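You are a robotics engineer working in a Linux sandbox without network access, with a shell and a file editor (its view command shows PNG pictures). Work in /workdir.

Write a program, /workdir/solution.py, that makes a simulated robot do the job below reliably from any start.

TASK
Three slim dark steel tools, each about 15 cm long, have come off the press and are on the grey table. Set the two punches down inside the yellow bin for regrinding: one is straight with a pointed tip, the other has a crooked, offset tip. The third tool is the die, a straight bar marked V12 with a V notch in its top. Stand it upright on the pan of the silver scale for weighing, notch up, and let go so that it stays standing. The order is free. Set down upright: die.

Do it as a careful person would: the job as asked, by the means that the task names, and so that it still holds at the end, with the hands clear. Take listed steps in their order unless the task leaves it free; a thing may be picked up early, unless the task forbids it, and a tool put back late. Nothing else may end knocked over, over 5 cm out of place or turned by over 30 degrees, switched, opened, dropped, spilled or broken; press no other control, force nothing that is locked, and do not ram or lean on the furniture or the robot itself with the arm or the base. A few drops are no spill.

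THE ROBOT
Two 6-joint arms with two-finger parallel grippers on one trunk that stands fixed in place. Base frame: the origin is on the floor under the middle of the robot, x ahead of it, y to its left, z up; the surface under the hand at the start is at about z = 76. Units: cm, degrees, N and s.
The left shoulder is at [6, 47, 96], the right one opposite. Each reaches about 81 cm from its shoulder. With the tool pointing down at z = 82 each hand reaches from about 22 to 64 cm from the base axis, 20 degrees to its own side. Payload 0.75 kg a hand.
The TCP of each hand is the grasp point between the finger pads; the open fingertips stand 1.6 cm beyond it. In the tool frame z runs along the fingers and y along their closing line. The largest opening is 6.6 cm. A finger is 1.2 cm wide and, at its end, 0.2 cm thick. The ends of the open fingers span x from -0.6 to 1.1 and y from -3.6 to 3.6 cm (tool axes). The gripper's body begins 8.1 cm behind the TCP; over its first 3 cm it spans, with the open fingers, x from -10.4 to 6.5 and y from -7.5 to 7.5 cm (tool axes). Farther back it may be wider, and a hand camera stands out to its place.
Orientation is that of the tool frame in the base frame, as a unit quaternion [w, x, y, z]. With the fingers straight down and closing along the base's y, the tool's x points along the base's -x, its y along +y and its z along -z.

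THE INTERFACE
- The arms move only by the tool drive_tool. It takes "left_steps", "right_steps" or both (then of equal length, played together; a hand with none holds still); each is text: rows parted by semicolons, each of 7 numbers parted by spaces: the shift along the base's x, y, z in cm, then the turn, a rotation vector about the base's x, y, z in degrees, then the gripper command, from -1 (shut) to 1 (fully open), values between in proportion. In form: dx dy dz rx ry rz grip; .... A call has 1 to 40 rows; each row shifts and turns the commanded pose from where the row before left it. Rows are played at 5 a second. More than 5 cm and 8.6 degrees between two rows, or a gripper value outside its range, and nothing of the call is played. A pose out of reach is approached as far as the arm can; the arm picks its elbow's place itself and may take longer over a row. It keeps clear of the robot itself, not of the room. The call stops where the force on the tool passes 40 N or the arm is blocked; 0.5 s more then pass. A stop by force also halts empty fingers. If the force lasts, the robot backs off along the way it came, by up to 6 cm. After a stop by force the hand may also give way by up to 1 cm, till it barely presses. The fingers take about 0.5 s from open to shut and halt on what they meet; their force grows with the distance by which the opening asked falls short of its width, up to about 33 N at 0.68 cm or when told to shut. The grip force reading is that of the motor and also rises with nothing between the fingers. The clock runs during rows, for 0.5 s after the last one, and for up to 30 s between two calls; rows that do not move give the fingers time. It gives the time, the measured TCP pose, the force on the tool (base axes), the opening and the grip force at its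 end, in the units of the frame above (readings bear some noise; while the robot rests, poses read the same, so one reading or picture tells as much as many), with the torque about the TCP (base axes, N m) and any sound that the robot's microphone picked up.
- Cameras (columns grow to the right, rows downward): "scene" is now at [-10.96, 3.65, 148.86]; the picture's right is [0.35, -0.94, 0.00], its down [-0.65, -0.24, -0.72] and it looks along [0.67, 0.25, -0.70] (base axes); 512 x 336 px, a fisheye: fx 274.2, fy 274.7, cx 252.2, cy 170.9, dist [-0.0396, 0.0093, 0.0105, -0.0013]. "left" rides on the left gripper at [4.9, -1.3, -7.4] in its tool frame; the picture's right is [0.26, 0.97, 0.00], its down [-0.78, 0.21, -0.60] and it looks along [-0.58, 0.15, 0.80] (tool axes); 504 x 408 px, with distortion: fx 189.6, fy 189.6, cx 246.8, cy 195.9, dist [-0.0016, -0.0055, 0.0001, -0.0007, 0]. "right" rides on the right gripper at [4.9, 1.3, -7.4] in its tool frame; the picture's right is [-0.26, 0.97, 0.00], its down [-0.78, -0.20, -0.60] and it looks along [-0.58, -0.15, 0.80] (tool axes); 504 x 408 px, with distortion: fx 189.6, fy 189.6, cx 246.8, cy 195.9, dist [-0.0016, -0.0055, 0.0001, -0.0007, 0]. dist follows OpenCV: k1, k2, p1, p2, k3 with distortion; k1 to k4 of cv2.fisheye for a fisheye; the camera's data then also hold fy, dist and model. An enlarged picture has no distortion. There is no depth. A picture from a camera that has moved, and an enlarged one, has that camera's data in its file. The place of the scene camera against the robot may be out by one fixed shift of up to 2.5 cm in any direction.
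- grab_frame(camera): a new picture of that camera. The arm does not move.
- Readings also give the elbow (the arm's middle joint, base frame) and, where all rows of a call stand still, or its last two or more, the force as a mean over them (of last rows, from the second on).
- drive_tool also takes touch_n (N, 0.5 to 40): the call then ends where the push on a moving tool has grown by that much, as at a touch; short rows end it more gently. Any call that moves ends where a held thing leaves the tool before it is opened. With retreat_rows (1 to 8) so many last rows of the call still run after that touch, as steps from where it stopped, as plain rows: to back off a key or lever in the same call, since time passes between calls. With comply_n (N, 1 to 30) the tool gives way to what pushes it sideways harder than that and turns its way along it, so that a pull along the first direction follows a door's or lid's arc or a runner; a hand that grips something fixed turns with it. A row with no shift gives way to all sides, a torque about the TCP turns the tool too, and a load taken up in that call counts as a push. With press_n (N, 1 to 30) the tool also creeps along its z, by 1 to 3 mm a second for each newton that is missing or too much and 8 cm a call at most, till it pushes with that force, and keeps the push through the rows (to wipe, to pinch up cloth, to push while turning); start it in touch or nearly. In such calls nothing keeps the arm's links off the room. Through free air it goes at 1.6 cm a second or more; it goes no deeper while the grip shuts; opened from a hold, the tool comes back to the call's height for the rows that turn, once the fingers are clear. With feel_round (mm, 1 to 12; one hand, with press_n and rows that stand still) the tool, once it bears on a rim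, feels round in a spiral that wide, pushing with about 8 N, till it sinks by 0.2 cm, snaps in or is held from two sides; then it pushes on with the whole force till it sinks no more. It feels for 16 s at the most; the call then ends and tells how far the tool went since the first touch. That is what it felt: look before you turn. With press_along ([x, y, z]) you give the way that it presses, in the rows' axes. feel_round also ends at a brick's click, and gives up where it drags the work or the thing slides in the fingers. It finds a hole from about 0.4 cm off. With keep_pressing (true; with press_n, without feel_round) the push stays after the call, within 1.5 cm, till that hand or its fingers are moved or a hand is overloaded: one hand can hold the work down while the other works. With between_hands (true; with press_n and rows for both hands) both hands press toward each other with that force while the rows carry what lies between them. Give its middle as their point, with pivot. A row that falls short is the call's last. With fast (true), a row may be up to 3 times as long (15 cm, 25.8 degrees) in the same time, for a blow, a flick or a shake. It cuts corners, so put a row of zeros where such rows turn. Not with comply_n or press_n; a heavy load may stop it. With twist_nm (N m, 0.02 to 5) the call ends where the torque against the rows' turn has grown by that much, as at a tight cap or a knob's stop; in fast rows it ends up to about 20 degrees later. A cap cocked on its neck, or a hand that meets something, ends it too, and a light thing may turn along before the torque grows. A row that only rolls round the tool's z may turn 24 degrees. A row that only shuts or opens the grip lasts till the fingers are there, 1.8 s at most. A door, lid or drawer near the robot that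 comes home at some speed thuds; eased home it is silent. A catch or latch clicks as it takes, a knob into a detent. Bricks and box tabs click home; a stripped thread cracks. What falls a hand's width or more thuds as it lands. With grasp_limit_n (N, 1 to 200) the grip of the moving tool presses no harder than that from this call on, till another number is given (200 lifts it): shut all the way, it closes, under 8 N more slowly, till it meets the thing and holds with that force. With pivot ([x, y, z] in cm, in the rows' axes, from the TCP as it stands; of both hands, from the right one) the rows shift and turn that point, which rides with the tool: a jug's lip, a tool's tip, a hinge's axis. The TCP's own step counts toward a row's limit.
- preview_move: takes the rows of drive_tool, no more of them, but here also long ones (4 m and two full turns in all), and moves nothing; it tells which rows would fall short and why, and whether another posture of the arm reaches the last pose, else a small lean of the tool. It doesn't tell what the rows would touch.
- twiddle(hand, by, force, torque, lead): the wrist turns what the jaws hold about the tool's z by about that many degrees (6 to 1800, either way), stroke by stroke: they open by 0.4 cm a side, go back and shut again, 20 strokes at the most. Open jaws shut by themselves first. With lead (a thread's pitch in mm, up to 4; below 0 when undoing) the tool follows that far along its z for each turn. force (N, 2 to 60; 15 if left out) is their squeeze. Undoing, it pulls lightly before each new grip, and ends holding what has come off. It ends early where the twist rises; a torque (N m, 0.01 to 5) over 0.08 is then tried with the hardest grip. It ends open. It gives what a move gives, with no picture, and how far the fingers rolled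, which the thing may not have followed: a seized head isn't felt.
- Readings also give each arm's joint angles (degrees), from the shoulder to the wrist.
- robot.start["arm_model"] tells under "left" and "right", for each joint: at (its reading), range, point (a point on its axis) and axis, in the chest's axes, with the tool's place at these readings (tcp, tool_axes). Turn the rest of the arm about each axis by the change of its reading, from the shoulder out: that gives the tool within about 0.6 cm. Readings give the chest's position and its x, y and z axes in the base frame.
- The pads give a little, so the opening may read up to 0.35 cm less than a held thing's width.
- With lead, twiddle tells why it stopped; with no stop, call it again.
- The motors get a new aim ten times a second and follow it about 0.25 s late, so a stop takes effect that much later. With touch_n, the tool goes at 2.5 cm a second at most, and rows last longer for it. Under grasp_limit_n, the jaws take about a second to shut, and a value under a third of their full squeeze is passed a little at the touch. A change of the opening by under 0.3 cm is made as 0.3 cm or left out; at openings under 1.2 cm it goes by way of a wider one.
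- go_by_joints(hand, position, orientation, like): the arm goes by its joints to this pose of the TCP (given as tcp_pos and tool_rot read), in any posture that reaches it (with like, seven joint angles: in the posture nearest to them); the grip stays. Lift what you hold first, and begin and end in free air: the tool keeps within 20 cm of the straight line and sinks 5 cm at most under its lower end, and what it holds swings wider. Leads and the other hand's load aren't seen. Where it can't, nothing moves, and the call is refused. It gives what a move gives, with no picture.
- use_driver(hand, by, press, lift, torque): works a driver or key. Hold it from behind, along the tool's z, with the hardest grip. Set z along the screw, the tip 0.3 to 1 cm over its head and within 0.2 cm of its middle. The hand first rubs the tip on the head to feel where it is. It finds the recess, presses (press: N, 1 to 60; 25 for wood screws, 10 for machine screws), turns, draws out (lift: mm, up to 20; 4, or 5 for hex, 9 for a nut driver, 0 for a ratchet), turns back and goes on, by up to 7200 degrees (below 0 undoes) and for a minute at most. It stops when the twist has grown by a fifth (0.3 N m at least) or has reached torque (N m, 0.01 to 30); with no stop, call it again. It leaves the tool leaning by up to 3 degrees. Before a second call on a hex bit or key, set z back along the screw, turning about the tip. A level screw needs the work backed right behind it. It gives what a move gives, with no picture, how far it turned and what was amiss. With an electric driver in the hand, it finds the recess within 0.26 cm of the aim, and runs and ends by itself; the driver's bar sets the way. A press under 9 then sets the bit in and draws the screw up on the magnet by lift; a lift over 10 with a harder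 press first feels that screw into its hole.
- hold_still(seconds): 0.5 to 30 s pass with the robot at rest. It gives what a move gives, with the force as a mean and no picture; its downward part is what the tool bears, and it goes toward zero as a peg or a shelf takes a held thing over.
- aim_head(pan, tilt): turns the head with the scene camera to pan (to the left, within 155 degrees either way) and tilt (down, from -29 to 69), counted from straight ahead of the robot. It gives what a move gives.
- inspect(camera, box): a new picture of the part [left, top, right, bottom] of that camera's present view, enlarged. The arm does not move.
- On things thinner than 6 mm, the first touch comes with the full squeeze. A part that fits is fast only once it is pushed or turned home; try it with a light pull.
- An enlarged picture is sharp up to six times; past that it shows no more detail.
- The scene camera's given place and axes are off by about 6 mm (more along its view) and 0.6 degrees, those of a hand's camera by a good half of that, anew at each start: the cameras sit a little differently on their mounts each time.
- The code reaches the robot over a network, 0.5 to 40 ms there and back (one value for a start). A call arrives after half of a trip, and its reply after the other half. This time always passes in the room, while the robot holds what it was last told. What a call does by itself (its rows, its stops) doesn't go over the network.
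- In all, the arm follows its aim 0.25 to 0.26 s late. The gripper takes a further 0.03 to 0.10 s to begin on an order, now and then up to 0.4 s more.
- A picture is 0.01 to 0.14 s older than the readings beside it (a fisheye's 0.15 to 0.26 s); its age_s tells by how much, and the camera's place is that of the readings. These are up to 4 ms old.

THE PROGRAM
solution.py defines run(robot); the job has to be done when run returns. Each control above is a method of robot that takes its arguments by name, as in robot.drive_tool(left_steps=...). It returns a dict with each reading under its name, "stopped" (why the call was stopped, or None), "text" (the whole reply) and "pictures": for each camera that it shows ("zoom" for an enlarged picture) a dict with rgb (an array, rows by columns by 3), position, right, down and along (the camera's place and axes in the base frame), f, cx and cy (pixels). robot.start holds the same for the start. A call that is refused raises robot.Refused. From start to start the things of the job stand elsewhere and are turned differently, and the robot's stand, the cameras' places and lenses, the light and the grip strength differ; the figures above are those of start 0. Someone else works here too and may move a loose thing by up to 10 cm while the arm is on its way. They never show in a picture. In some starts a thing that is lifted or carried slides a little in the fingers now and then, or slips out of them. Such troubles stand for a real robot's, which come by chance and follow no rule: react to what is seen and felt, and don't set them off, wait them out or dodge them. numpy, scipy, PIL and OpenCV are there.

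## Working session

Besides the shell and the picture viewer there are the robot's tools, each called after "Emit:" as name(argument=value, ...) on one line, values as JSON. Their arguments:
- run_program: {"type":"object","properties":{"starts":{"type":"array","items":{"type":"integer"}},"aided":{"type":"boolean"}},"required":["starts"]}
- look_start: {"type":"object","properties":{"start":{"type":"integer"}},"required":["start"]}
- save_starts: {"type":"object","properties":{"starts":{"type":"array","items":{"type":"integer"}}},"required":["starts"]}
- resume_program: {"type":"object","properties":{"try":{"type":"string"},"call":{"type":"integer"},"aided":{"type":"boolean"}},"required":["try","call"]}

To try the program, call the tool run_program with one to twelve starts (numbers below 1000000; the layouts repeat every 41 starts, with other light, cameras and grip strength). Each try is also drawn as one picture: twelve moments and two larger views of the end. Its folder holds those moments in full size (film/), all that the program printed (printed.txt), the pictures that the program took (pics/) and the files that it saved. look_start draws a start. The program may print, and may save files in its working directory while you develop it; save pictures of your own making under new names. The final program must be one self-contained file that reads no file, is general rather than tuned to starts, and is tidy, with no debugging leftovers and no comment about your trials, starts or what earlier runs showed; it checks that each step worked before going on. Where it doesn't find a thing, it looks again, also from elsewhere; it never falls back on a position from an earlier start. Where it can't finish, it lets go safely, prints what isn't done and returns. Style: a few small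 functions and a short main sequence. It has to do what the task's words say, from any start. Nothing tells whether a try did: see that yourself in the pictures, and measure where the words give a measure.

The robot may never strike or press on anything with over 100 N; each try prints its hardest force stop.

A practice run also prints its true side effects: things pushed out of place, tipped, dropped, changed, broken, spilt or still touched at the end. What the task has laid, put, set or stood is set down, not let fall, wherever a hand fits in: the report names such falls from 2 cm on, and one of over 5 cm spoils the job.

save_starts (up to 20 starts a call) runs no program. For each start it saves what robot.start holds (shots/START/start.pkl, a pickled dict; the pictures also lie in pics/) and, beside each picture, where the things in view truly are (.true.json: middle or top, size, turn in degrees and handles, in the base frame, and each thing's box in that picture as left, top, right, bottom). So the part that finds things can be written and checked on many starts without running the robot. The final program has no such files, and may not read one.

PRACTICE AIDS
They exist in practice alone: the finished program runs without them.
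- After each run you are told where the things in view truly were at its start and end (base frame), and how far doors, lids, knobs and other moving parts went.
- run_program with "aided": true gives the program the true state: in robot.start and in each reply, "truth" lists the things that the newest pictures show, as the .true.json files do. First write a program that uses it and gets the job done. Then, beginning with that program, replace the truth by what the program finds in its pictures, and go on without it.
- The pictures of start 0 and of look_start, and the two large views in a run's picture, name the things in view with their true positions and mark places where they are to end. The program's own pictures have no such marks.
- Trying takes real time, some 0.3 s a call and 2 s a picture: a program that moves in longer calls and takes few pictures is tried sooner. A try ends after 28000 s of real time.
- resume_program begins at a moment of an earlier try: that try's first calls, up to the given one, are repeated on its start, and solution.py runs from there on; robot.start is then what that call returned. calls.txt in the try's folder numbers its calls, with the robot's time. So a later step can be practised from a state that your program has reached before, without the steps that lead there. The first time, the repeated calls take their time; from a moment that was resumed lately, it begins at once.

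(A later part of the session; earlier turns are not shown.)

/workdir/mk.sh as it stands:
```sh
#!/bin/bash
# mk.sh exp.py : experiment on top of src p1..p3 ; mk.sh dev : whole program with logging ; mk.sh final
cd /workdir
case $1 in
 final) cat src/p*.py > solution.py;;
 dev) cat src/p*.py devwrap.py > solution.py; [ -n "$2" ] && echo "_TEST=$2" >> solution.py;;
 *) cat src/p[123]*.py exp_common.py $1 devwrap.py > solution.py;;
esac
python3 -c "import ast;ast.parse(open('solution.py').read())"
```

```bash
cd /workdir && cat src/p5_cell.py src/p6_plans.py
```

```text
# ---------------------------------------------------------------- finding things

RESTING = (2, 2, 0.01, 0.01, 0.01, 6)
LOOSE = (1.5, 1.5, 1.5, 8, 8, 8)
SEEN = 0.55
SPOT = 0.5
TILES = [(x, y, TABLE) for x in (34, 58) for y in (-36, -12, 12, 36)]


class Thing(Body):
    """`stances` are the ways it can rest; `holds` are points between parallel flanks, in its own frame."""

    def __init__(self, name, shape, stances, holds=()):
        super().__init__(None, RESTING, shape)
        self.name, self.stances, self.holds = name, stances, np.array(holds, float)

    @property
    def corners(self):
        return apply(self.pose, self.shape.corners)

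    @property
    def middle(self):
        return apply(self.pose, self.shape.corners.mean(0))

    @property
    def stands(self):
        return self.pose is not None and self.pose[2, 0] > 0.9


def spun(frame, most=180, step=5):
    """The pose turned about the vertical, step by step up to `most` degrees either way."""
    return [stepped(frame, [0, 0, 0, 0, 0, yaw]) for yaw in range(-most, most + 1, step)]


def candidates(thing, searches, half, cell, ground=None):
    """The trials worth fitting, best first, from sliding the start poses of each (view, starts) over the table."""
    found = [(score, guess, [view]) for view, starts in searches
             for score, guess in search(view, thing.shape, starts, half, cell) if score > 0
             if not ground or abs(apply(guess, thing.shape.corners)[:, 2].min() - ground(guess[:3, 3])[2]) < 1.5]
    found.sort(key=lambda each: -each[0])
    return [(guess, views) for score, guess, views in found if score >= 0.8 * found[0][0]]


class Cell:
    """The robot, its cameras and what they have shown."""

    def __init__(self, robot):
        self.robot = robot
        self.arms = self.left, self.right = Arm(robot, 'left'), Arm(robot, 'right')
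        self.landmarks = self.bin, self.scale = Thing('bin', BIN, [np.eye(4)]), Thing('scale', SCALE, [np.eye(4)])
        self.die = Thing('die', DIE, DIE_STANCES, [(5, 0, 0)])
        self.punches = [Thing('straight punch', STRAIGHT, STRAIGHT_STANCES, [(3.2, 0, 0), (-3.7, 0, 0)]),
                        Thing('offset punch', OFFSET, OFFSET_STANCES, [(3.3, 1, 0), (-3.7, -0.5, 0)])]
        self.covered = np.zeros((0, 3))
        robot.aim_head(pan=0, tilt=46)
        self.head_as_read = camera_pose(robot.grab_frame(camera='scene')['pictures']['scene'])
        self.head = Body(self.head_as_read, (1.2, 1.2, 1.2, 0.5, 0.5, 0.5))

    @property
    def pan(self):
        """The middle of the scale's pan."""
        return self.scale.pose[:3, 3] + (1.8, 0, PAN_HEIGHT)

    def other(self, arm):
        return self.left if arm is self.right else self.right

    def others(self, thing):
        """The other things whose places are known."""
        everything = *self.landmarks, self.die, *self.punches
        return [other for other in everything if other is not thing and other.pose is not None]

    def zoom(self, points=None, arm=None):
        """An enlarged picture that holds the points, or all the view, from that hand or else the scene camera."""
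        camera = arm.side if arm else 'scene'
        lens = self.robot.start['pictures'][camera]
        size = np.array(lens['rgb'].shape[1::-1])
        frame = [0, 0, *size]
        if points is not None:
            local = apply(inverse(arm.pose @ arm.mount if arm else self.head.pose), points)
            angle = np.arctan2(norm(local[:, :2]), local[:, 2])
            pixels = unit(local[:, :2]) * lens['f'] * (np.tan(angle) if arm else angle)[:, None]
            half = np.clip(np.ptp(pixels, axis=0).max() / 2 + 10, 43, 160)
            middle = np.clip((pixels.min(0) + pixels.max(0)) / 2 + (lens['cx'], lens['cy']), half, size - half)
            frame = [*(middle - half), *(middle + half)]
        return self.robot.inspect(camera=camera, box=[int(side) for side in frame])['pictures']['zoom']

    def scene_view(self, thing, picture=None):
        """The scene camera's view of the thing, from that picture or a new one."""
        self.head.expected = pose(self.head.pose[:3, 3], turn_of(self.head_as_read))
        view = View(picture or self.zoom(thing.corners), self.head, self.head_as_read)
        return self.masked(view, thing, self.left.parts() + self.right.parts())

    def hand_view(self, thing, arm):
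        """The hand camera's view of the thing; its picture is kept till the arm moves."""
        if arm.picture is None:
            arm.picture = self.zoom(arm=arm)
        arm.expected = arm.read @ pose(turn=0.8 * arm.bias)
        return self.masked(View(arm.picture, arm, arm.read), thing, arm.parts()[:3] + self.other(arm).parts())

    def masked(self, view, thing, parts):
        """Marks where those parts of the robot, and things in front, hide the thing."""
        eye = view.camera[:3, 3]
        for part in parts:
            if (apply(inverse(view.camera), part)[:, 2] > 1).any():
                outline = cv2.convexHull(np.float32(view.pixels(part)), returnPoints=False).ravel()
                view.paint(view.hidden, part[outline], 1)
        for other in self.others(thing):
            if other not in self.landmarks and (thing.pose is None or thing in self.landmarks):
                hides = np.ones(len(other.shape.faces), bool)
            elif thing.pose is not None:
                near, far = apply(inverse(other.pose), [eye, thing.middle])[:, None] - other.shape.middles
                hides = (near * other.shape.normals).sum(1) * (far * other.shape.normals).sum(1) < 0
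            else:
                continue
            for face in compress(other.shape.faces, hides):
                view.paint(view.hidden, apply(other.pose, face), 1)
        view.hidden = cv2.dilate(view.hidden, cv2.getStructuringElement(cv2.MORPH_ELLIPSE, (11, 11)))
        return view

    def track(self, landmark):
        """Measures bin or scale with the scene camera, also if it has been moved; gives the sights of it."""
        known = landmark.pose
        sights = best_fit(landmark, [(known, [self.scene_view(landmark)])], 8)
        if match(sights) < SEEN:
            wide = self.scene_view(landmark, self.zoom(landmark.middle + box((-22, 22), (-22, 22), (0,))))
            trials = candidates(landmark, [(wide, spun(known, 60))], 12, 1.0)
            moved = best_fit(landmark, trials or [(known, [wide])], 12)
            if match(moved) > SEEN:
                return moved
            landmark.pose = landmark.expected = known
        return sights

    def orient(self, *arms):
        """Finds by bin and scale how the cameras truly stand; gives the sights that show this."""
        landmarks = [landmark for landmark in self.landmarks if landmark.pose is not None]
        sights = [sight for landmark in landmarks for sight in self.track(landmark)]
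        if landmarks:
            for arm in arms:
                from_hand = [(self.hand_view(landmark, arm), landmark) for landmark in landmarks]
                align(arm, from_hand)
                sights += from_hand
            fit(sights, 8)
        return sights

    def ground(self, place):
        """The spot on which a thing at that place rests: on the table, on the scale or across the bin's rim."""
        for landmark, half, height in ((self.scale, SCALE_HALF, PAN_HEIGHT), (self.bin, BIN_HALF, BIN_HEIGHT)):
            if landmark.pose is not None and (abs(apply(inverse(landmark.pose), place)[:2]) < half).all():
                return np.r_[place[:2], TABLE + height]
        return np.r_[place[:2], TABLE]

    def places(self):
        """Spots round which to search, so that table, scale and bin are covered."""
        return TILES + [self.ground(other.pose[:3, 3]) for other in self.landmarks if other.pose is not None]

    def search_for(self, thing, places, arms=()):
        """Searches round each (view, place) for the thing, stance by stance; a second camera checks what is found."""
        thing.pose, thing.doubt, most = None, RESTING, 20 if thing is self.scale else 180
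        support, best = self.orient(*arms), (SEEN, None)
        for stance in thing.stances:
            searches = [(view, spun(pose(place) @ stance, most)) for view, place in places]
            trials = candidates(thing, searches, 13, 1.0 if thing in self.landmarks else 0.6, self.ground)
            for thing.pose, views in trials if arms else ():
                nearer = min(arms, key=lambda arm: norm(arm.pose[:3, 3] - thing.middle))
                views.append(self.scene_view(thing) if views[0].carrier is nearer else self.hand_view(thing, nearer))
            if not trials:
                continue
            sights = best_fit(thing, trials, 10, support)
            if thing.stands:
                views = [view for view, _ in sights]
                sights = best_fit(thing, [(guess, views) for guess in spun(thing.pose, 80, 20)], 10, support)
            best = max(best, (max(match(sights), match(sights[:1]) - 0.1), thing.pose), key=lambda each: each[0])
            if best[0] > SEEN + 0.08:
                break
        thing.pose = thing.expected = best[1]
        return thing.pose is not None

    def survey(self, *things):
        """Looks everything over with the scene camera; a thing that it misses is left without a pose."""
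        shots = [(self.zoom(place + box((-19, 19), (-19, 19), (0, 6))), place) for place in self.places()]
        for thing in things:
            thing.pose = None
            places = [(self.scene_view(thing, picture), place) for picture, place in shots]
            self.search_for(thing, places, () if thing in self.landmarks else self.arms)

    def scout(self, thing):
        """Seeks the thing with the hands' cameras, over one place after the other; tells if it is found."""
        for place in sorted(self.places(), key=lambda place: place[1]):
            arm = self.left if place[1] > 0 else self.right
            self.other(arm).park()
            azimuth, distance, *_ = arm.polar(pose(place))
            height = max(TRAVEL_HEIGHT, place[2] + 20)
            arm.travel(arm.within_reach(arm.from_polar(azimuth, max(distance - 12, 26), height, 0, 10, 0)))
            if self.search_for(thing, [(self.hand_view(thing, arm), place)], [arm]):
                break
        arm.park()
        return thing.pose is not None

    def seek(self, thing):
        """Looks for a thing whose place is not known, first from afar; tells if it is found."""
        self.back_away()
        self.survey(thing)
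        return thing.pose is not None or self.scout(thing)

    def back_away(self):
        """Brings the empty hands to where they are clear of everything and their cameras overlook the table."""
        for arm in (self.right, self.left):
            if arm.opening < RELEASE_OPENING:
                arm.grip(RELEASE_OPENING)
            arm.park(aside=25, heading=45)

    def look_at(self, thing, arm):
        """Measures a resting thing with the hand's camera, also if it has been moved; tells if it was seen."""
        support, known, half, enough = self.orient(arm), thing.pose, 11, SEEN - 0.05
        from_afar = best_fit(thing, [(known, [self.scene_view(thing)])], 8)
        if match(from_afar) > SEEN:
            support, known, half, enough = support + from_afar, thing.pose, 3, SEEN - 0.17
        view = self.hand_view(thing, arm)
        trials = [(known, [view])] + candidates(thing, [(view, spun(known, 60))], half, 0.4)
        if match(best_fit(thing, trials, 14, support)) < enough:
            thing.pose = None
        return thing.pose is not None

    def look_at_load(self, arm, *helpers):
        """Measures how the held thing sits; it may have slid or swung between the fingers."""
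        thing, held = arm.load, arm.held
        for helper in helpers:
            helper.picture = self.zoom(np.r_[self.scale.corners, thing.corners], helper)
        support = self.orient(arm, *helpers)
        thing.pose, thing.doubt = arm.pose @ held, LOOSE
        views = [self.hand_view(thing, each) for each in (arm, *helpers)] + [self.scene_view(thing)]
        swings = [arm.pose @ swung(held, angle) for angle in sorted(range(-60, 61, 12), key=abs)]
        slides = [thing.pose @ pose([shift, 0, 0]) for shift in (-2.4, -1.2, 1.2, 2.4)]
        sights = best_fit(thing, [(guess, views) for guess in swings + slides], 16)
        fit(sights + support, 12)
        return match(sights)

    def look_in_bin(self, arm):
        """Notes which spots of the bin's floor are covered by steel; gives the share of the floor that it saw."""
        self.orient(arm)
        view = self.hand_view(self.bin, arm)
        spots = box(*(np.arange(1 - half, half - 0.9, SPOT) for half in BIN_HALF), (BIN_FLOOR + HALF_THICK,))
        pixels = view.pixels(apply(self.bin.pose, spots))[None]
        red, green, blue = sample(view.rgb, pixels)[0].T
        shown = sample(view.hidden, pixels, 1, cv2.INTER_NEAREST)[0] == 0
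        yellow = red - blue
        self.covered = spots[shown & (yellow < 0.35 * np.median(yellow[shown]))]
        return shown.mean()


# ---------------------------------------------------------------- choosing poses

HOPELESS = 25


def blocks(cell, but=None):
    """What stands on the table, as (frame, x range, y range, top)."""
    (x, y), rim, scale = BIN_HALF, TABLE + BIN_HEIGHT, pose(cell.scale.pose[:3, 3])
    front = x - .4, x
    walls = [((-x, x), (y - .4, y), rim), ((-x, x), (-y, .4 - y), rim), ((-x, 1 - x), (-y, y), rim),
             (front, (y - 1.2, y), rim), (front, (-y, 1.2 - y), rim), (front, (-y, y), TABLE + BIN_FRONT)]
    found = [(cell.bin.pose, *wall) for wall in walls]
    control_panel, height_gauge = ((-13, 12), (-50, -15), TABLE + 11), ((-2, 14), (20, 34), TABLE + 20)
    found += [(scale, *control_panel), (scale, *height_gauge)]
    if cell.die is not but and cell.die.stands:
        found += [(pose(cell.die.pose[:3, 3]), (-2.5, 2.5), (-2.5, 2.5), cell.die.pose[2, 3] + 7.5)]
    return found


def clearance(points, obstacles):
    """For each set of points, the least distance to the obstacles."""
    gaps = []
    for frame, xs, ys, top in obstacles:
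        x, y, _ = np.moveaxis(apply(inverse(frame), points), -1, 0)
        outside = np.maximum(xs[0] - x, x - xs[1]), np.maximum(ys[0] - y, y - ys[1]), points[..., 2] - top
        gaps.append(np.sqrt(sum(np.maximum(side, 0) ** 2 for side in outside).min(-1)))
    return np.min(gaps, 0)


@cache
def hand_points(arm, width):
    """Points on the hand's skin, about a centimetre apart."""
    points = []
    for part in arm.hand_parts(width):
        for a, b in part[ConvexHull(part).simplices[:, [[0, 1], [1, 2], [2, 0]]].reshape(-1, 2)]:
            points += list(np.linspace(a, b, int(norm(b - a) / 1.2) + 2))
    points = np.array([point for point in points if point[2] > -15])
    return points[np.unique(np.round(points), axis=0, return_index=True)[1]]


def backed_off(tools, thing, distance):
    """The way to a standing thing is along the fingers, to a lying one from above."""
    return tools @ pose([0, 0, -distance]) if thing.stands else pose(distance * UP) @ tools


def grasp_cost(cell, arm, thing, tools, opening):
    """Strain and crowding of each grasp and of the way to it, and how far it is from square to the flanks."""
    squareness = abs(tools[:, :3, 1] @ thing.pose[:3, 1:3]).max(1)
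    cost, points = 100 * (1 - squareness), hand_points(arm, opening)
    for back in (0, 2.5, 5):
        moved = backed_off(tools, thing, back)
        gap = clearance(apply(moved, points), blocks(cell, thing))
        cost = cost + 0.7 * arm.strain(moved) + 4 * excess(1.5, gap) + HOPELESS * (gap < 0.3)
    return cost


def grasps(thing):
    """Grasps across the tool at each hold, from above or aslant, with the fingers off the ground."""
    flanks = [side * axis for axis in thing.pose[:3, 1:3].T if abs(axis[2]) < 0.6 for side in (1, -1)]
    slants = list(product((28, 35, 40, 45), (0,)) if thing.stands else product(range(-36, 46, 9), (0, -12, 12)))
    tools = []
    for spot, across, (pitch, roll) in product(apply(thing.pose, thing.holds), flanks, slants):
        tool = tool_pose(spot, bearing(across) - 90, 0, np.degrees(np.arcsin(across[2])) + roll)
        tool = tool @ pose(turn=[0, -pitch, 0])
        lift = excess(thing.corners[:, 2].min() + 0.1 + 0.02 * abs(roll), apply(tool, FINGER)[:, 2].min())
        tools.append(stepped(tool, lift * UP))
    return np.array(tools)


def plan_standing(arm, held, place):
    """The cost and the tool pose that stand the die at about that place, for a hand that holds it so."""
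    shifts = box((-3, -1.5, 0), (-1.5, 0, 1.5), (0,))
    stands = np.array([stand for shift in shifts for stand in spun(pose(place + shift) @ UPRIGHT, step=10)])
    tools = stands @ inverse(held)
    costs = arm.strain(tools) + 0.1 * norm(stands[:, :2, 3] - place[:2]) + 0.02 * norm(arm.wrist(tools))
    return costs.min(), tools[costs.argmin()]


def plan_bin_view(cell, arm):
    """The tool pose from which the hand's camera has the bin's floor across its picture, above the fingers."""
    yaws = np.arange(0, 360, 10)
    tools = cell.bin.pose @ pose(35 * UP, np.outer(yaws, UP)) @ pose(turn=[150, 0, 0]) @ inverse(arm.mount)
    return tools[np.argmin(arm.strain(tools) + 6 * abs(np.sin(np.radians(yaws))))]


def cheapest(cost_of, seed, spread):
    """The cheapest choice near the seed, by ever finer random trials."""
    random = np.random.default_rng(0)
    choices = seed + spread * random.standard_normal((300, len(seed)))
    for shrink in np.geomspace(0.7, 0.05, 12):
        best = choices[np.argsort(cost_of(choices))[:10]]
        choices = np.r_[best, best.repeat(12, 0) + shrink * spread * random.standard_normal((120, len(seed)))]
    return best[0]


def judge_laying(cell, arm, punch, held, choices):
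    """Cost, tool pose and hold for each (x, y, heading, pitch, roll, turn between the pads, gap above the floor)."""
    x, y, heading, pitch, roll, eased, gap = choices.T
    tools, holds = tool_pose(np.c_[x, y, 0 * x], heading, pitch, roll), swung(held, np.sign(held[0, 3]) * abs(eased))
    tools[:, 2, 3] = TABLE + BIN_FLOOR + abs(gap) - apply(tools @ holds, punch.shape.corners)[..., 2].min(1)
    laid, long_end = tools @ holds, -7.7 * np.sign(inverse(held)[0, 3])
    corners = apply(laid, punch.shape.corners)
    low, high = apply(laid, [(long_end, 0, 0), (-long_end, 0, 0)]).swapaxes(0, 1)
    lying = low + 2 * abs(long_end) * unit((high - low) * (1, 1, 0))
    across = abs(apply(inverse(cell.bin.pose), np.concatenate([corners, lying[:, None]], 1))[..., :2])
    to_walls = clearance(apply(tools, hand_points(arm, RELEASE_OPENING)), blocks(cell))
    to_steel = norm(corners[:, :, None, :2] - apply(cell.bin.pose, cell.covered[::6])[:, :2]).min((1, 2), initial=3)
    cost = laid[:, 2, 3] - TABLE + 2 * abs(gap) + 0.01 * abs(eased) + 0.02 * abs(roll) + arm.strain(tools)
    cost += 5 * excess(across, BIN_HALF - 2).max(1).sum(1) + 8 * excess(1.4, to_walls) + 0.5 * excess(3, to_steel)
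    return cost + 3 * excess(TABLE + 2.5, tools[:, 2, 3]), tools, holds


def plan_laying(cell, arm, punch, held, near=None, freedom=1.0):
    """The cost and the tool pose that lay the punch lowest in the bin, one end on its floor, with the hand clear.

    The third result is the tool pose at which that end first touches; from there on the punch turns in the fingers,
    and the fourth is how it then sits in them.
    """
    if near is None:
        seeds = [np.r_[cell.bin.pose[:2, 3], bearing(way * cell.bin.pose[:3, 0]), np.zeros(4)] for way in (1, -1)]
    else:
        azimuth, _, _, spin, pitch, roll = arm.polar(near)
        seeds = [np.r_[near[:2, 3], azimuth + spin, pitch, roll, 0, 0]]
    judge, spread = partial(judge_laying, cell, arm, punch, held), np.r_[freedom * np.array([3, 3, 15, 12, 10]), 10, 1]
    outcomes = judge(np.array([cheapest(lambda choices: judge(choices)[0], seed, spread) for seed in seeds]))
    cost, tool, eased = min(zip(*outcomes), key=lambda outcome: outcome[0])
    laid, hanging = (apply(tool @ hold, punch.shape.corners) for hold in (eased, held))
    return cost, tool, stepped(tool, (laid - hanging)[hanging[:, 2].argmin()]), eased
```

```bash
cd /workdir && cat src/p3_vision.py; cat ev.sh; cat devwrap.py
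```

```text
# ---------------------------------------------------------------- fitting shapes to pictures

HIDDEN = 9
FAVOUR = 0.05


class Body:
    """A pose that a fit may move away from where it is expected, within `doubt` (cm and degrees, base axes)."""

    def __init__(self, expected, doubt, shape=None):
        self.pose, self.expected, self.doubt, self.shape = expected, expected, doubt, shape


class View:
    """An enlarged picture, taken by a camera that rides on the body `carrier`."""

    def __init__(self, picture, carrier, carrier_as_read):
        self.f, self.centre = picture['f'], np.array([picture['cx'], picture['cy']])
        self.carrier, self.mount = carrier, inverse(carrier_as_read) @ camera_pose(picture)
        self.rgb = picture['rgb'].astype(np.float32)
        self.hidden = np.zeros(self.rgb.shape[:2], np.uint8)
        self.slopes, self.directions = {}, {}

    @property
    def camera(self):
        return self.carrier.pose @ self.mount

    def pixels(self, points):
        local = apply(inverse(self.camera), points)
        return local[..., :2] / np.maximum(local[..., 2:], 0.5) * self.f + self.centre

    def paint(self, canvas, points, value):
        corners = np.clip(self.pixels(points), -2e4, 2e4)
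        cv2.fillPoly(canvas, [np.int32(corners * 16)], value, shift=4)

    def slope(self, look, blur):
        """The gradient of the picture as that look shows in it, in contrast per blur length."""
        if (look, blur) not in self.slopes:
            red, green, blue = np.moveaxis(self.rgb, -1, 0)
            if look == 'yellow':
                image = np.clip(np.log((np.minimum(red, green * 1.2) + 12) / (blue + 12)), 0.15, 0.75)
            else:
                image = np.log((red + green + blue) / 3 + 15)
            image = cv2.GaussianBlur(image, (0, 0), blur)
            self.slopes[look, blur] = np.dstack(np.gradient(image)[::-1]) * np.float32(2.5 * blur)
        return self.slopes[look, blur]

    def direction(self, look, blur):
        """The same with strong edges held down, and none where the view is hidden."""
        if (look, blur) not in self.directions:
            slope = self.slope(look, blur) * (self.hidden == 0)[..., None]
            self.directions[look, blur] = slope / (norm(slope)[..., None] + np.float32(0.1))
        return self.directions[look, blur]


def camera_pose(picture):
    axes = np.transpose([picture['right'], picture['down'], picture['along']])
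    return pose(picture['position'], Rotation.from_matrix(axes))


def sample(image, pixels, outside=0, mode=cv2.INTER_LINEAR):
    return cv2.remap(image, np.float32(pixels), None, mode, borderValue=outside)


def visible_edges(view, shape, frame, masked=True):
    """Edge points that the view shows: places, picture normals toward the brighter side, and if that side is known."""
    eye = apply(inverse(frame), view.camera[:3, 3])
    facing = np.flatnonzero(((eye - shape.middles) * shape.normals).sum(1) > 0)
    tones = np.zeros(view.hidden.shape, np.int16)
    for i in sorted(facing, key=lambda i: (len(shape.faces[i]) > 4, -norm(eye - shape.middles[i]))):
        shiny = frame[2, :3] @ shape.normals[i] > 0.6
        view.paint(tones, apply(frame, shape.faces[i]), 2 if shape.look != 'dark' else 1 if shiny else -2)
    if masked:
        tones[view.hidden > 0] = HIDDEN
    points = apply(frame, shape.points)
    pixels = view.pixels(points)
    along = unit(view.pixels(points + 0.05 * shape.tangents @ frame[:3, :3].T) - pixels)
    normals = along[:, ::-1] * (1, -1)
    sides = pixels[:, None] + normals[:, None] * [[1.5], [-1.5]]
    ahead, behind = sample(tones, sides, HIDDEN, cv2.INTER_NEAREST).T
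    seen = (ahead != behind) & (ahead != HIDDEN) & (behind != HIDDEN) & (apply(inverse(view.camera), points)[:, 2] > 2)
    return points[seen], (normals * np.sign(ahead - behind)[:, None])[seen], (abs(ahead - behind) > 1)[seen]


def edge_offsets(view, body, reach):
    """For each visible edge point, how many pixels away the picture has that edge, and how clearly."""
    points, normals, signed = visible_edges(view, body.shape, body.pose)
    if not len(points):
        return points, normals, np.zeros(0), np.zeros(0)
    span = np.linspace(-1, 1, 21)
    probes = view.pixels(points)[:, None] + normals[:, None] * (span * reach)[:, None]
    blur = 1.2 if reach < 8 else 2.0
    contrast = (sample(view.slope(body.shape.look, blur), probes) * normals[:, None]).sum(-1)
    contrast = np.where(signed[:, None], np.maximum(contrast, 0), abs(contrast))
    contrast[sample(view.hidden, probes, 1, cv2.INTER_NEAREST) > 0] = 0
    best = np.clip(np.argmax(np.sqrt(contrast) * (1 - 0.5 * span ** 2), 1), 1, len(span) - 2)
    rows = np.arange(len(best))
    before, peak, after = (contrast[rows, best + i] for i in (-1, 0, 1))
    between = np.clip((after - before) / np.maximum(2 * (2 * peak - before - after), 1e-6), -1, 1)
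    return points, normals, (span[best] + 0.1 * between) * reach, peak ** 2 / (peak ** 2 + 0.08 ** 2)


def bodies_in(sights):
    return list(dict.fromkeys(body for view, thing in sights for body in (view.carrier, thing)))


def fit(sights, reach, bodies=None):
    """Moves the bodies, or all things and cameras, till the edges of each (view, thing) lie on those in the picture."""
    bodies = bodies or bodies_in(sights)
    inverse_doubt = 1 / np.concatenate([body.doubt for body in bodies])
    for reach in np.r_[np.geomspace(reach, 3, 9), 3, 3]:
        normal = np.diag(inverse_doubt ** 2)
        wish = np.concatenate([step_between(body.pose, body.expected) for body in bodies]) * inverse_doubt ** 2
        for view, thing in sights:
            points, normals, offsets, clarity = edge_offsets(view, thing, reach)
            local = apply(inverse(view.camera), points)
            pull = np.c_[normals, -(normals * local[:, :2]).sum(1) / local[:, 2]] * view.f / local[:, 2:]
            pull = pull @ view.camera[:3, :3].T
            rows = np.hstack([np.c_[pull, np.radians(np.cross(points - body.pose[:3, 3], pull))]
                              * ((body is thing) - (body is view.carrier)) for body in bodies])
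            weights = clarity / (1 + (offsets / (0.3 * reach)) ** 2) / (0.5 * reach) ** 2
            normal += rows.T @ (rows * weights[:, None])
            wish += rows.T @ (weights * offsets)
        damping = np.tile([1, 1, 1, 0.05, 0.05, 0.05], len(bodies)) * 0.3
        for body, step in zip(bodies, np.linalg.solve(normal + np.diag(damping), wish).reshape(-1, 6)):
            body.pose = stepped(body.pose, step)


def match(sights):
    """The share of the visible edges that the pictures confirm; a few edge points count for little."""
    confirmed, total = 0, 15
    for view, thing in sights:
        points, _, offsets, clarity = edge_offsets(view, thing, 4.0)
        slack = 1 + 0.06 * view.f / norm(points - view.camera[:3, 3])
        confirmed, total = confirmed + (clarity / (1 + (offsets / slack) ** 4)).sum(), total + len(points)
    return confirmed / total


def best_fit(thing, trials, reach, support=None):
    """Fits the thing from each (guess, views) and keeps the first fit or a clearly better one; gives its sights.

    With supporting sights of other things, the cameras are fitted along with it.
    """
    everything = bodies_in([(view, thing) for _, views in trials for view in views] + (support or []))
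    before, outcomes = [body.pose for body in everything], []
    for guess, views in trials:
        for body, frame in zip(everything, before):
            body.pose = frame
        thing.pose = thing.expected = guess
        sights = [(view, thing) for view in views]
        fit(sights + (support or []), reach, [thing] if support is None else None)
        outcomes.append((match(sights), sights, [body.pose for body in everything]))
    _, sights, after = max(outcomes, key=lambda outcome: outcome[0] + FAVOUR * (outcome is outcomes[0]))
    for body, frame in zip(everything, after):
        body.pose = frame
    thing.expected = thing.pose
    return sights


def agreement(view, shape, frame, moves, blur):
    """How well the picture shows the shape after each of the moves (base frame) from that pose."""
    points, normals, signed = visible_edges(view, shape, frame, masked=False)
    if len(points) < 15:
        return np.zeros(len(moves))
    keep = slice(None, None, 1 + len(points) // 80)
    to_camera = np.float32(inverse(view.camera) @ moves)[:, :3].reshape(-1, 4)
    local = (np.float32(np.insert(points[keep], 3, 1, axis=1)) @ to_camera.T).reshape(-1, len(moves), 3)
    pixels = local[..., :2] / np.maximum(local[..., 2:], 0.5) * view.f + np.float32(view.centre)
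    alike = np.einsum('psk,pk->ps', sample(view.direction(shape.look, blur), pixels), np.float32(normals[keep]))
    return np.where(signed[keep, None], alike, abs(alike)).mean(0)


def search(view, shape, starts, half, cell, count=3):
    """Slides each start pose over the table by up to `half`; gives the (score, pose) that the picture shows best."""
    axis = np.arange(-half, half + cell / 2, cell)
    shifts = box(axis, axis, (0,))
    blur = round(max(1.2, 0.4 * cell * view.f / norm(starts[0][:3, 3] - view.camera[:3, 3])), 1)
    scores = np.array([agreement(view, shape, start, pose(shifts), blur) for start in starts])
    found = []
    for _ in range(count):
        start, shift = np.unravel_index(scores.argmax(), scores.shape)
        found.append((scores.max(), stepped(starts[start], shifts[shift])))
        alike = [norm(step_between(other, starts[start])[3:]) < 25 for other in starts]
        scores[np.ix_(alike, norm(shifts - shifts[shift]) < 2.5)] = -1
    return found


def align(hand, sights):
    """Finds how a hand truly stands by what its camera shows: fits it from where it is and from the likeliest turns."""
    outcomes, guesses = [], [hand.pose]
    hand.pose, eye = hand.expected, sights[0][0].camera[:3, 3]
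    turns = box(*[np.arange(-7.5, 8, 1.5)] * 3)
    moves = pose(eye, turns) @ pose(-eye)
    scores = sum(agreement(view, thing.shape, thing.pose, inverse(moves), 2.5) for view, thing in sights)
    scores -= (norm(turns) / 40) ** 2
    for _ in range(3):
        guesses.append(moves[scores.argmax()] @ hand.expected)
        scores[norm(turns - turns[scores.argmax()]) < 3.5] = -1
    for hand.pose in guesses:
        fit(sights, 14, [hand])
        outcomes.append((match(sights) - (norm(step_between(hand.expected, hand.pose)[3:]) / 25) ** 2, hand.pose))
    hand.pose = max(outcomes, key=lambda outcome: outcome[0])[1]
#!/bin/bash
# ev.sh run [from to] : event lines of a run's dbg.txt
grep -v '  orient' runs/$1/dbg.txt | grep -v '^\[.*\]     [lr] ' | awk -v a=${2:-0} -v b=${3:-99999} '{n=substr($0,2)+0} n>=a&&n<=b' | sed 's/ [0-9.]*s$//; s/  */ /g' | cut -c1-${W:-190}


import pickle as _pickle, time as _time, traceback as _tb, os as _os
_D={'looks':[],'truth':{},'n':0,'k':0,'t':0}
_out=open('dbg.txt','w')
def _p(*a): print('[%3d %5.1f]'%(_D['n'],_D['t']),*a,file=_out,flush=True)
_print=print
_N={'bin':'parts bin','die':'bending die','scale':'parts scale pan'}
# test harness: opens the fingers in the middle of a carry. key = rounded true bin place -> {thing: (phase, row)}
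_DROPS={}
def _drop(k):
    plan=_D.get('drop')
    if not plan: return k
    h='left' if 'left_steps' in k else 'right'; rows=[r.split() for r in k[h+'_steps'].split(';')]
    if plan[0]>=len(rows): plan[0]-=len(rows); return k
    n=plan[0]; _D['drop']=None; _p('DROP on purpose')
    rows=rows[:n]+[rows[n][:6]+['1']]+[['0']*6+['1']]*2+[['0']*6+['-1']]*5
    return dict(k,**{h+'_steps':';'.join(' '.join(r) for r in rows[-40:])})
class _Log:
    def __init__(s,robot): s._r=robot; s._L=[('start',{},robot.start)]; s.start=robot.start; s.Refused=robot.Refused
    def __getattr__(s,name):
        f=getattr(s._r,name)
        def call(**k):
            if name=='drive_tool': k=_drop(k)
            o=f(**k); _D['n']+=1; _D['t']=o.get('time_s',_D['t'])
            for t in o.get('truth') or []: _D['truth'][t['name']]=t
            c=dict(o); c['pictures']={n:dict(p,rgb=cv2.imencode('.png',p['rgb'])[1]) for n,p in (o.get('pictures') or {}).items()}
            s._L.append((name,k,c))
            if name=='drive_tool':
                h='left' if 'left_steps' in k else 'right'; rows=np.array([r.split() for r in k[h+'_steps'].split(';')],float)
                _p('   ',h[0],len(rows),'d',np.round(rows[:,:6].sum(0),1),'at',np.round(o[h+'_tcp_pos'],1),'q',np.round(o[h+'_joint angles'])[[3,4,5,6]],'F',np.round(o[h+'_ft_force']),'w',o[h+'_grip_width'],o[h+'_grip_force'],('STOP '+o['stopped'][:90]) if o['stopped'] else '',[l for l in o['text'].split('\n') if 'sound' in l or 'heard' in l] or '')
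            return o
        return call
def _show(sights,tag):
    ims={}
    for view,t in sights:
        if t.pose is None: continue
        key=(round(view.f,2),tuple(np.round(view.mount[:3,2],4)),id(view.carrier))
        if key not in ims:
            im=np.clip(view.rgb[...,::-1]*1.7,0,255).astype(np.uint8); im[view.hidden>0,2]=80; ims[key]=im
        P,N,off,cl=edge_offsets(view,t,4.)
        for q,o,c in zip(view.pixels(P),off,cl): cv2.circle(ims[key],tuple(np.int32(q*16)),16,(0,255,0) if c>.4 and abs(o)<1.5 else (0,0,255),-1,cv2.LINE_AA,4)
    M=np.zeros((512,512*len(ims),3),np.uint8)
    for i,im in enumerate(ims.values()): M[:im.shape[0],512*i:512*i+im.shape[1]]=im
    if ims: cv2.imwrite('o%03d_%s.jpg'%(_D['n'],tag),M,[1,88])
def _desc(t):
    if t.pose is None: return t.name+' none'
    T=_D['truth'].get(_N.get(t.name,t.name),{}); c=T.get('centre') or T.get('top')
    s='%s at %s az %.0f lean %.1f low %.2f'%(t.name,np.round(t.pose[:3,3],1),bearing(t.pose[:3,1 if t.stands else 0]),np.degrees(np.arccos(min(1,abs(t.pose[2,0])))),t.corners[:,2].min())
    if t.stands: s+=' ax %s'%np.round(np.degrees(t.pose[:2,0]),1)
    return s+' | TRUE %s yaw %s tilt %s low %s'%(c,T.get('yaw'),T.get('tilt'),(T.get('foot_top_z') or [0])[0])
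_fit,_best=fit,best_fit
def fit(sights,reach,bodies=None):
    _fit(sights,reach,bodies); _D['sights']=sights
def best_fit(thing,trials,reach,support=None):
    S=_best(thing,trials,reach,support); _D['score']=match(S); _D['trials']=trials; return S
def _wrap(name):
    f=getattr(Cell,name)
    def g(self,*a):
        if name.startswith('look') : _D['looks'].append(dict(name=name,args=[getattr(x,'side',None) or x.name for x in a],first=_D['n']+1,head=self.head.pose,things={t.name:(t.pose,t.doubt) for t in (*self.landmarks,self.die,*self.punches)},arms={x.side:({k:v for k,v in x.reply.items() if k!='pictures'},x.error,x.bias,x.load and x.load.name,x.opening) for x in self.arms}))
        t0=_time.process_time(); r=f(self,*a)
        if name.startswith('look'): _D['looks'][-1].update(last=_D['n'],truth=dict(_D['truth']))
        pass; arms=[x for x in a if isinstance(x,Arm)]; things=[x for x in a if isinstance(x,Thing)] or [arms[0].load if name=='look_at_load' else self.bin]
        S=_D.get('sights',[]); t=things[0]
        if name=='orient':
            _p('  orient',' '.join('%.2f'%match([s]) for s in S),'head',np.round(step_between(self.head_as_read,self.head.pose),1),*[np.round(step_between(x.read,x.pose),1) for x in arms])
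            if len(arms)==2 and not arms[0].load and not arms[1].load: _show(S,name)
            return r
        if name=='search_for':
            _p(name,r,'%.2f'%_D['score'],_desc(t),'%.1fs'%(_time.process_time()-t0)); return r
        if name=='look_in_bin':
            _p(name,len(self.covered)/4,'shown %.2f'%r); v=self.hand_view(self.bin,arms[0]); im=np.clip(v.rgb[...,::-1]*1.4,0,255).astype(np.uint8)
            for q in v.pixels(apply(self.bin.pose,self.covered)): cv2.circle(im,tuple(np.int32(q)),0,(0,0,255),-1)
            cv2.imwrite('o%03d_%s.jpg'%(_D['n'],name),im); return r
        _p(name,r if not isinstance(r,float) else '%.2f'%r,'%.2f'%_D['score'],[round(float(match([s])),2) for s in S if s[1] is t and t.pose is not None],_desc(t),*[np.round(step_between(x.read,x.pose),1) for x in arms],'%.1fs'%(_time.process_time()-t0))
        _show([s for s in S if s[1] is t]+[s for s in S if s[0].carrier is not self.head and s[1] is not t],name)
        return r
    setattr(Cell,name,g)
for _n in ('orient','search_for','look_at','look_at_load','look_in_bin'): _wrap(_n)
def _trace(name):
    f=globals()[name]
    def g(*a,**k):
        _p('>>',name,*[getattr(x,'side',None) or getattr(x,'name','') for x in a])
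        if name in ('lay_in_bin','stand_on_pan') and _DROPS.get(a[1].load.name): _D['drop']=[_DROPS[a[1].load.name].pop(0)]
        try: return f(*a,**k)
        except Trouble as e: _p('!! TROUBLE',e); raise
    globals()[name]=g
for _n in ('pick','lay_in_bin','stand_on_pan','carry_to_pan','let_go','put_back','punch_in_bin','die_on_pan','swing_plumb','rake'):
    if _n in globals(): _trace(_n)
_run=run
def run(robot):
    L=_Log(robot)
    np.set_printoptions(precision=2,suppress=True,linewidth=170)
    _r=np.random.default_rng(int(abs(robot.start['left_tcp_pos'][0])*1e4+robot.start['pictures']['scene']['f']*100))
    for _name,(_lo,_hi) in globals().get('_TEST',{}).items(): _DROPS[_name]=[int(_r.integers(_lo,_hi))]
    _p('drops',_DROPS)
    try: _run(L)
    finally: _p('cpu',_time.process_time()); _pickle.dump(L._L,open('log.pkl','wb')); _pickle.dump(_D['looks'],open('looks.pkl','wb'))
```

```bash
cd /workdir && ./mk.sh final && wc solution.py && ls runs | tail -12 && W=200 ./ev.sh 020_start51 | head -70
```

```text
 1153  7001 57036 solution.py
019_start60
019_start63
019_start65
019_start77
020_start48
020_start51
020_start56
020_start59
020_start62
020_start68
020_start73
020_start75
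[ 0 0.0] drops {'die': [10], 'straight punch': [9], 'offset punch': [8]}
[ 12 9.9] search_for True 0.78 bin at [35.6 13.5 76. ] az -179 lean 90.0 low 76.00 | TRUE [34.5, 13.1, 82.2] yaw -88.0 tilt 0 low 76.0
[ 13 9.9] search_for True 0.81 scale at [ 65. -15.2 76. ] az -0 lean 90.0 low 77.30 | TRUE [64.8, -15.0, 77.8] yaw -90.0 tilt None low 0
[ 27 9.9] search_for True 0.78 die at [ 43.2 -16.2 83.5] az 15 lean 0.0 low 76.00 ax [-0. 0.] | TRUE [42.3, -16.0, 83.5] yaw 105.0 tilt 0 low 76.0
[ 29 9.9] search_for True 0.64 straight punch at [36.8 31.2 76.8] az 90 lean 90.0 low 76.00 | TRUE [36.0, 31.0, 76.7] yaw -90.0 tilt 90 low 76.0
[ 31 9.9] search_for True 0.64 offset punch at [ 32.2 -14.1 76.7] az -90 lean 90.0 low 76.00 | TRUE [31.5, -14.0, 76.7] yaw -171.0 tilt 90 low 76.0
[ 31 9.9] >> pick right die 
[ 38 40.9] look_at True 0.78 [0.78, 0.73] die at [ 43. -16.4 83.5] az 12 lean 0.0 low 76.00 ax [-0. 0.] | TRUE [42.3, -16.0, 83.5] yaw 105.0 tilt 0 low 76.0 [-0. 0. 0.5 -0.2 -0.3 -0.5]
[ 43 44.2] look_at True 0.79 [0.79, 0.63] die at [ 43. -16.5 83.5] az 10 lean 0.0 low 75.99 ax [-0. 0.] | TRUE [42.3, -16.0, 83.5] yaw 105.0 tilt 0 low 76.0 [-0. 0. 0.5 0.1 -0.2 -0.6]
[ 46 51.4] >> stand_on_pan right
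[ 46 51.4] >> swing_plumb right
[ 46 51.4] >> carry_to_pan right left
[ 46 51.4] DROP on purpose
[ 47 55.9] !! TROUBLE the die left the fingers
[ 47 55.9] !! TROUBLE the die left the fingers
[ 47 55.9] >> die_on_pan die
[ 64 66.5] search_for True 0.75 die at [ 45.7 -33.5 76.7] az -100 lean 90.0 low 76.00 | TRUE [44.9, -33.3, 76.9] yaw 80.0 tilt 89 low 76.0
[ 64 66.5] >> pick right die 
[ 71 93.7] look_at True 0.55 [0.55, 0.68] die at [ 44.5 -33.1 76.7] az -100 lean 90.0 low 76.00 | TRUE [44.9, -33.3, 76.9] yaw 80.0 tilt 89 low 76.0 [ 0.3 -0.2 0.8 1. 1.6 -0.7]
[ 76 97.4] look_at True 0.66 [0.66, 0.72] die at [ 44.6 -33.1 76.7] az -100 lean 90.0 low 76.00 | TRUE [44.9, -33.3, 76.9] yaw 80.0 tilt 89 low 76.0 [-0. 0. 1.1 0.8 0.1 -0.3]
[ 81 106.6] !! TROUBLE the right hand does not get down
[ 81 106.6] >> pick right die 
[ 87 109.2] look_at True 0.61 [0.61, 0.72] die at [ 44.6 -33. 76.7] az -100 lean 90.0 low 76.00 | TRUE [44.9, -33.3, 76.9] yaw 80.0 tilt 89 low 76.0 [-0. -0. 0.8 0.9 -0.1 0.4]
[ 93 113.5] look_at True 0.62 [0.62, 0.72] die at [ 44.7 -33.1 76.7] az -100 lean 90.0 low 76.00 | TRUE [44.9, -33.3, 76.9] yaw 80.0 tilt 89 low 76.0 [ 0. 0. 1. 0.9 -0.6 -0.2]
[ 97 121.8] !! TROUBLE the right hand does not get down
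[ 97 121.8] >> pick right die 
[103 124.3] look_at True 0.57 [0.57, 0.71] die at [ 44.7 -33. 76.8] az -100 lean 90.0 low 76.00 | TRUE [44.9, -33.3, 76.9] yaw 80.0 tilt 89 low 76.0 [-0. -0. 0.7 1. -0.7 0.1]
[109 128.9] look_at True 0.66 [0.66, 0.73] die at [ 44.8 -33. 76.7] az -99 lean 90.0 low 76.00 | TRUE [44.9, -33.3, 76.9] yaw 80.0 tilt 89 low 76.0 [-0. -0. 1. 0.9 -2.2 0. ]
[114 138.2] !! TROUBLE the right hand does not get down
[114 138.2] >> pick right die 
[120 140.8] look_at True 0.63 [0.63, 0.71] die at [ 44.9 -32.9 76.8] az -99 lean 90.0 low 76.00 | TRUE [44.9, -33.3, 76.9] yaw 80.0 tilt 89 low 76.0 [-0. -0. 0.9 1. -1.9 -0. ]
[126 145.0] look_at True 0.60 [0.6, 0.72] die at [ 44.8 -33. 76.8] az -100 lean 90.0 low 76.00 | TRUE [44.9, -33.3, 76.9] yaw 80.0 tilt 89 low 76.0 [ 0. 0. 0.9 1.1 -2. 0.3]
[132 150.0] look_at True 0.67 [0.67, 0.69] die at [ 44.6 -33.3 76.8] az -100 lean 90.0 low 76.00 | TRUE [44.9, -33.3, 76.9] yaw 80.0 tilt 89 low 76.0 [ 0.1 0.1 1. 2.4 -1.4 0.3]
[138 154.5] look_at_load 0.81 0.62 [0.8, 0.7] die at [ 43.6 -33.9 78.8] az -103 lean 67.9 low 75.18 | TRUE [43.9, -33.8, 79.7] yaw 95.0 tilt 67 low 75.8 [ 0.2 -0.1 0. 0.1 -0.2 0.6]
[138 154.5] >> stand_on_pan right
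[138 154.5] >> swing_plumb right
[138 154.5] >> carry_to_pan right left
[150 174.5] look_at_load 0.84 0.73 [0.82, 0.69, 0.74] die at [ 64.4 -15.4 89.4] az 134 lean 13.8 low 81.93 ax [11. 8.1] | TRUE [63.4, -15.1, 89.5] yaw -136.0 tilt 14 low 82.0 [-0.1 -0.5 0.3 0.5 0.5 0.
[150 174.5] >> swing_plumb right
[150 174.5] >> carry_to_pan right left
[161 180.8] look_at_load 0.82 0.71 [0.76, 0.69, 0.76] die at [ 65.7 -15.6 89. ] az 150 lean 5.2 low 81.48 ax [3.2 4.1] | TRUE [64.6, -15.4, 89.1] yaw -121.0 tilt 5 low 81.6 [-0.1 -0.6 -0. 0.4 0.5 1.2]
[167 187.3] look_at_load 0.82 0.71 [0.77, 0.66, 0.77] die at [ 66.4 -14.6 87.8] az 151 lean 4.7 low 80.25 ax [1.6 4.4] | TRUE [65.3, -14.4, 88.0] yaw -120.0 tilt 5 low 80.4 [-0. -0.6 -0.3 0.4 0.3 1.5]
[173 192.5] look_at_load 0.80 0.49 [0.78, 0.6, 0.75] die at [ 66.6 -13.8 86.2] az 150 lean 4.8 low 78.69 ax [2.4 4.1] | TRUE [65.5, -13.6, 86.5] yaw -120.0 tilt 5 low 78.9 [-0.1 -0.6 -0.4 0.6 -0.1 1.6
[179 197.4] look_at_load 0.77 0.59 [0.79, 0.56, 0.71] die at [ 67.2 -13.2 86. ] az 149 lean 4.9 low 78.42 ax [2.1 4.4] | TRUE [66.1, -12.9, 86.1] yaw -120.0 tilt 5 low 78.6 [-0.1 -0.5 -0.3 -0.1 -0.2 1
[185 202.3] look_at_load 0.81 0.62 [0.77, 0.76, 0.63] die at [ 67.6 -12.7 85.7] az 148 lean 5.0 low 78.20 ax [2.4 4.4] | TRUE [66.4, -12.4, 86.0] yaw -121.0 tilt 5 low 78.4 [-0. -0.5 -0.5 -0.2 -0.4 0.
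[191 207.1] look_at_load 0.80 0.70 [0.75, 0.78, 0.59] die at [ 67.5 -12.3 85.2] az 148 lean 5.9 low 77.63 ax [4.2 4.1] | TRUE [66.4, -11.9, 85.5] yaw -120.0 tilt 6 low 77.9 [ 0. -0.5 -0.4 -0.8 1.2 0.2
[197 212.1] look_at_load 0.81 0.68 [0.76, 0.8, 0.6] die at [ 67.1 -12.4 85.1] az 147 lean 7.1 low 77.54 ax [5.8 4.2] | TRUE [66.0, -12.0, 85.4] yaw -120.0 tilt 7 low 77.7 [-0.1 -0.5 -0.3 -0.7 -0.1 0.3
[203 216.1] look_at_load 0.82 0.67 [0.77, 0.8, 0.61] die at [ 66.9 -12.4 85.2] az 148 lean 9.3 low 77.60 ax [7.6 5.2] | TRUE [65.8, -12.0, 85.4] yaw -120.0 tilt 9 low 77.7 [-0.1 -0.5 -0.3 -0.5 -0.1 0.
[209 220.8] look_at_load 0.80 0.69 [0.77, 0.77, 0.61] die at [ 66.4 -12.6 85.1] az 148 lean 11.3 low 77.54 ax [10.3 4.5] | TRUE [65.3, -12.3, 85.4] yaw -120.0 tilt 11 low 77.7 [-0.1 -0.5 -0.3 -0.3 -0.
[215 225.2] look_at_load 0.84 0.70 [0.77, 0.81, 0.68] die at [ 66.5 -12.7 85.7] az 148 lean 13.7 low 78.17 ax [12.2 5.8] | TRUE [65.3, -12.4, 85.9] yaw -120.0 tilt 14 low 78.2 [-0.1 -0.5 -0.3 -0.2 -0.
[215 225.2] >> swing_plumb right
[218 237.1] !! TROUBLE the right arm was stopped on its way
[218 237.1] !! TROUBLE the right arm was stopped on its way
[218 237.1] >> stand_on_pan right
[218 237.1] >> swing_plumb right
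[221 246.7] !! TROUBLE the right arm was stopped on its way
[221 246.7] !! TROUBLE the right arm was stopped on its way
[221 246.7] >> stand_on_pan right
[221 246.7] >> swing_plumb right
[224 256.6] !! TROUBLE the right arm was stopped on its way
[224 256.6] !! TROUBLE the right arm was stopped on its way
[224 256.6] >> stand_on_pan right
[224 256.6] >> swing_plumb right
[227 266.0] !! TROUBLE the right arm was stopped on its way
[227 266.0] !! TROUBLE the right arm was stopped on its way
[227 266.0] >> put_back right
[231 282.0] >> let_go right 
[233 286.5] >> die_on_pan die
[249 294.9] search_for False 0.42 die none
[262 326.7] search_for False 0.21 die none
```

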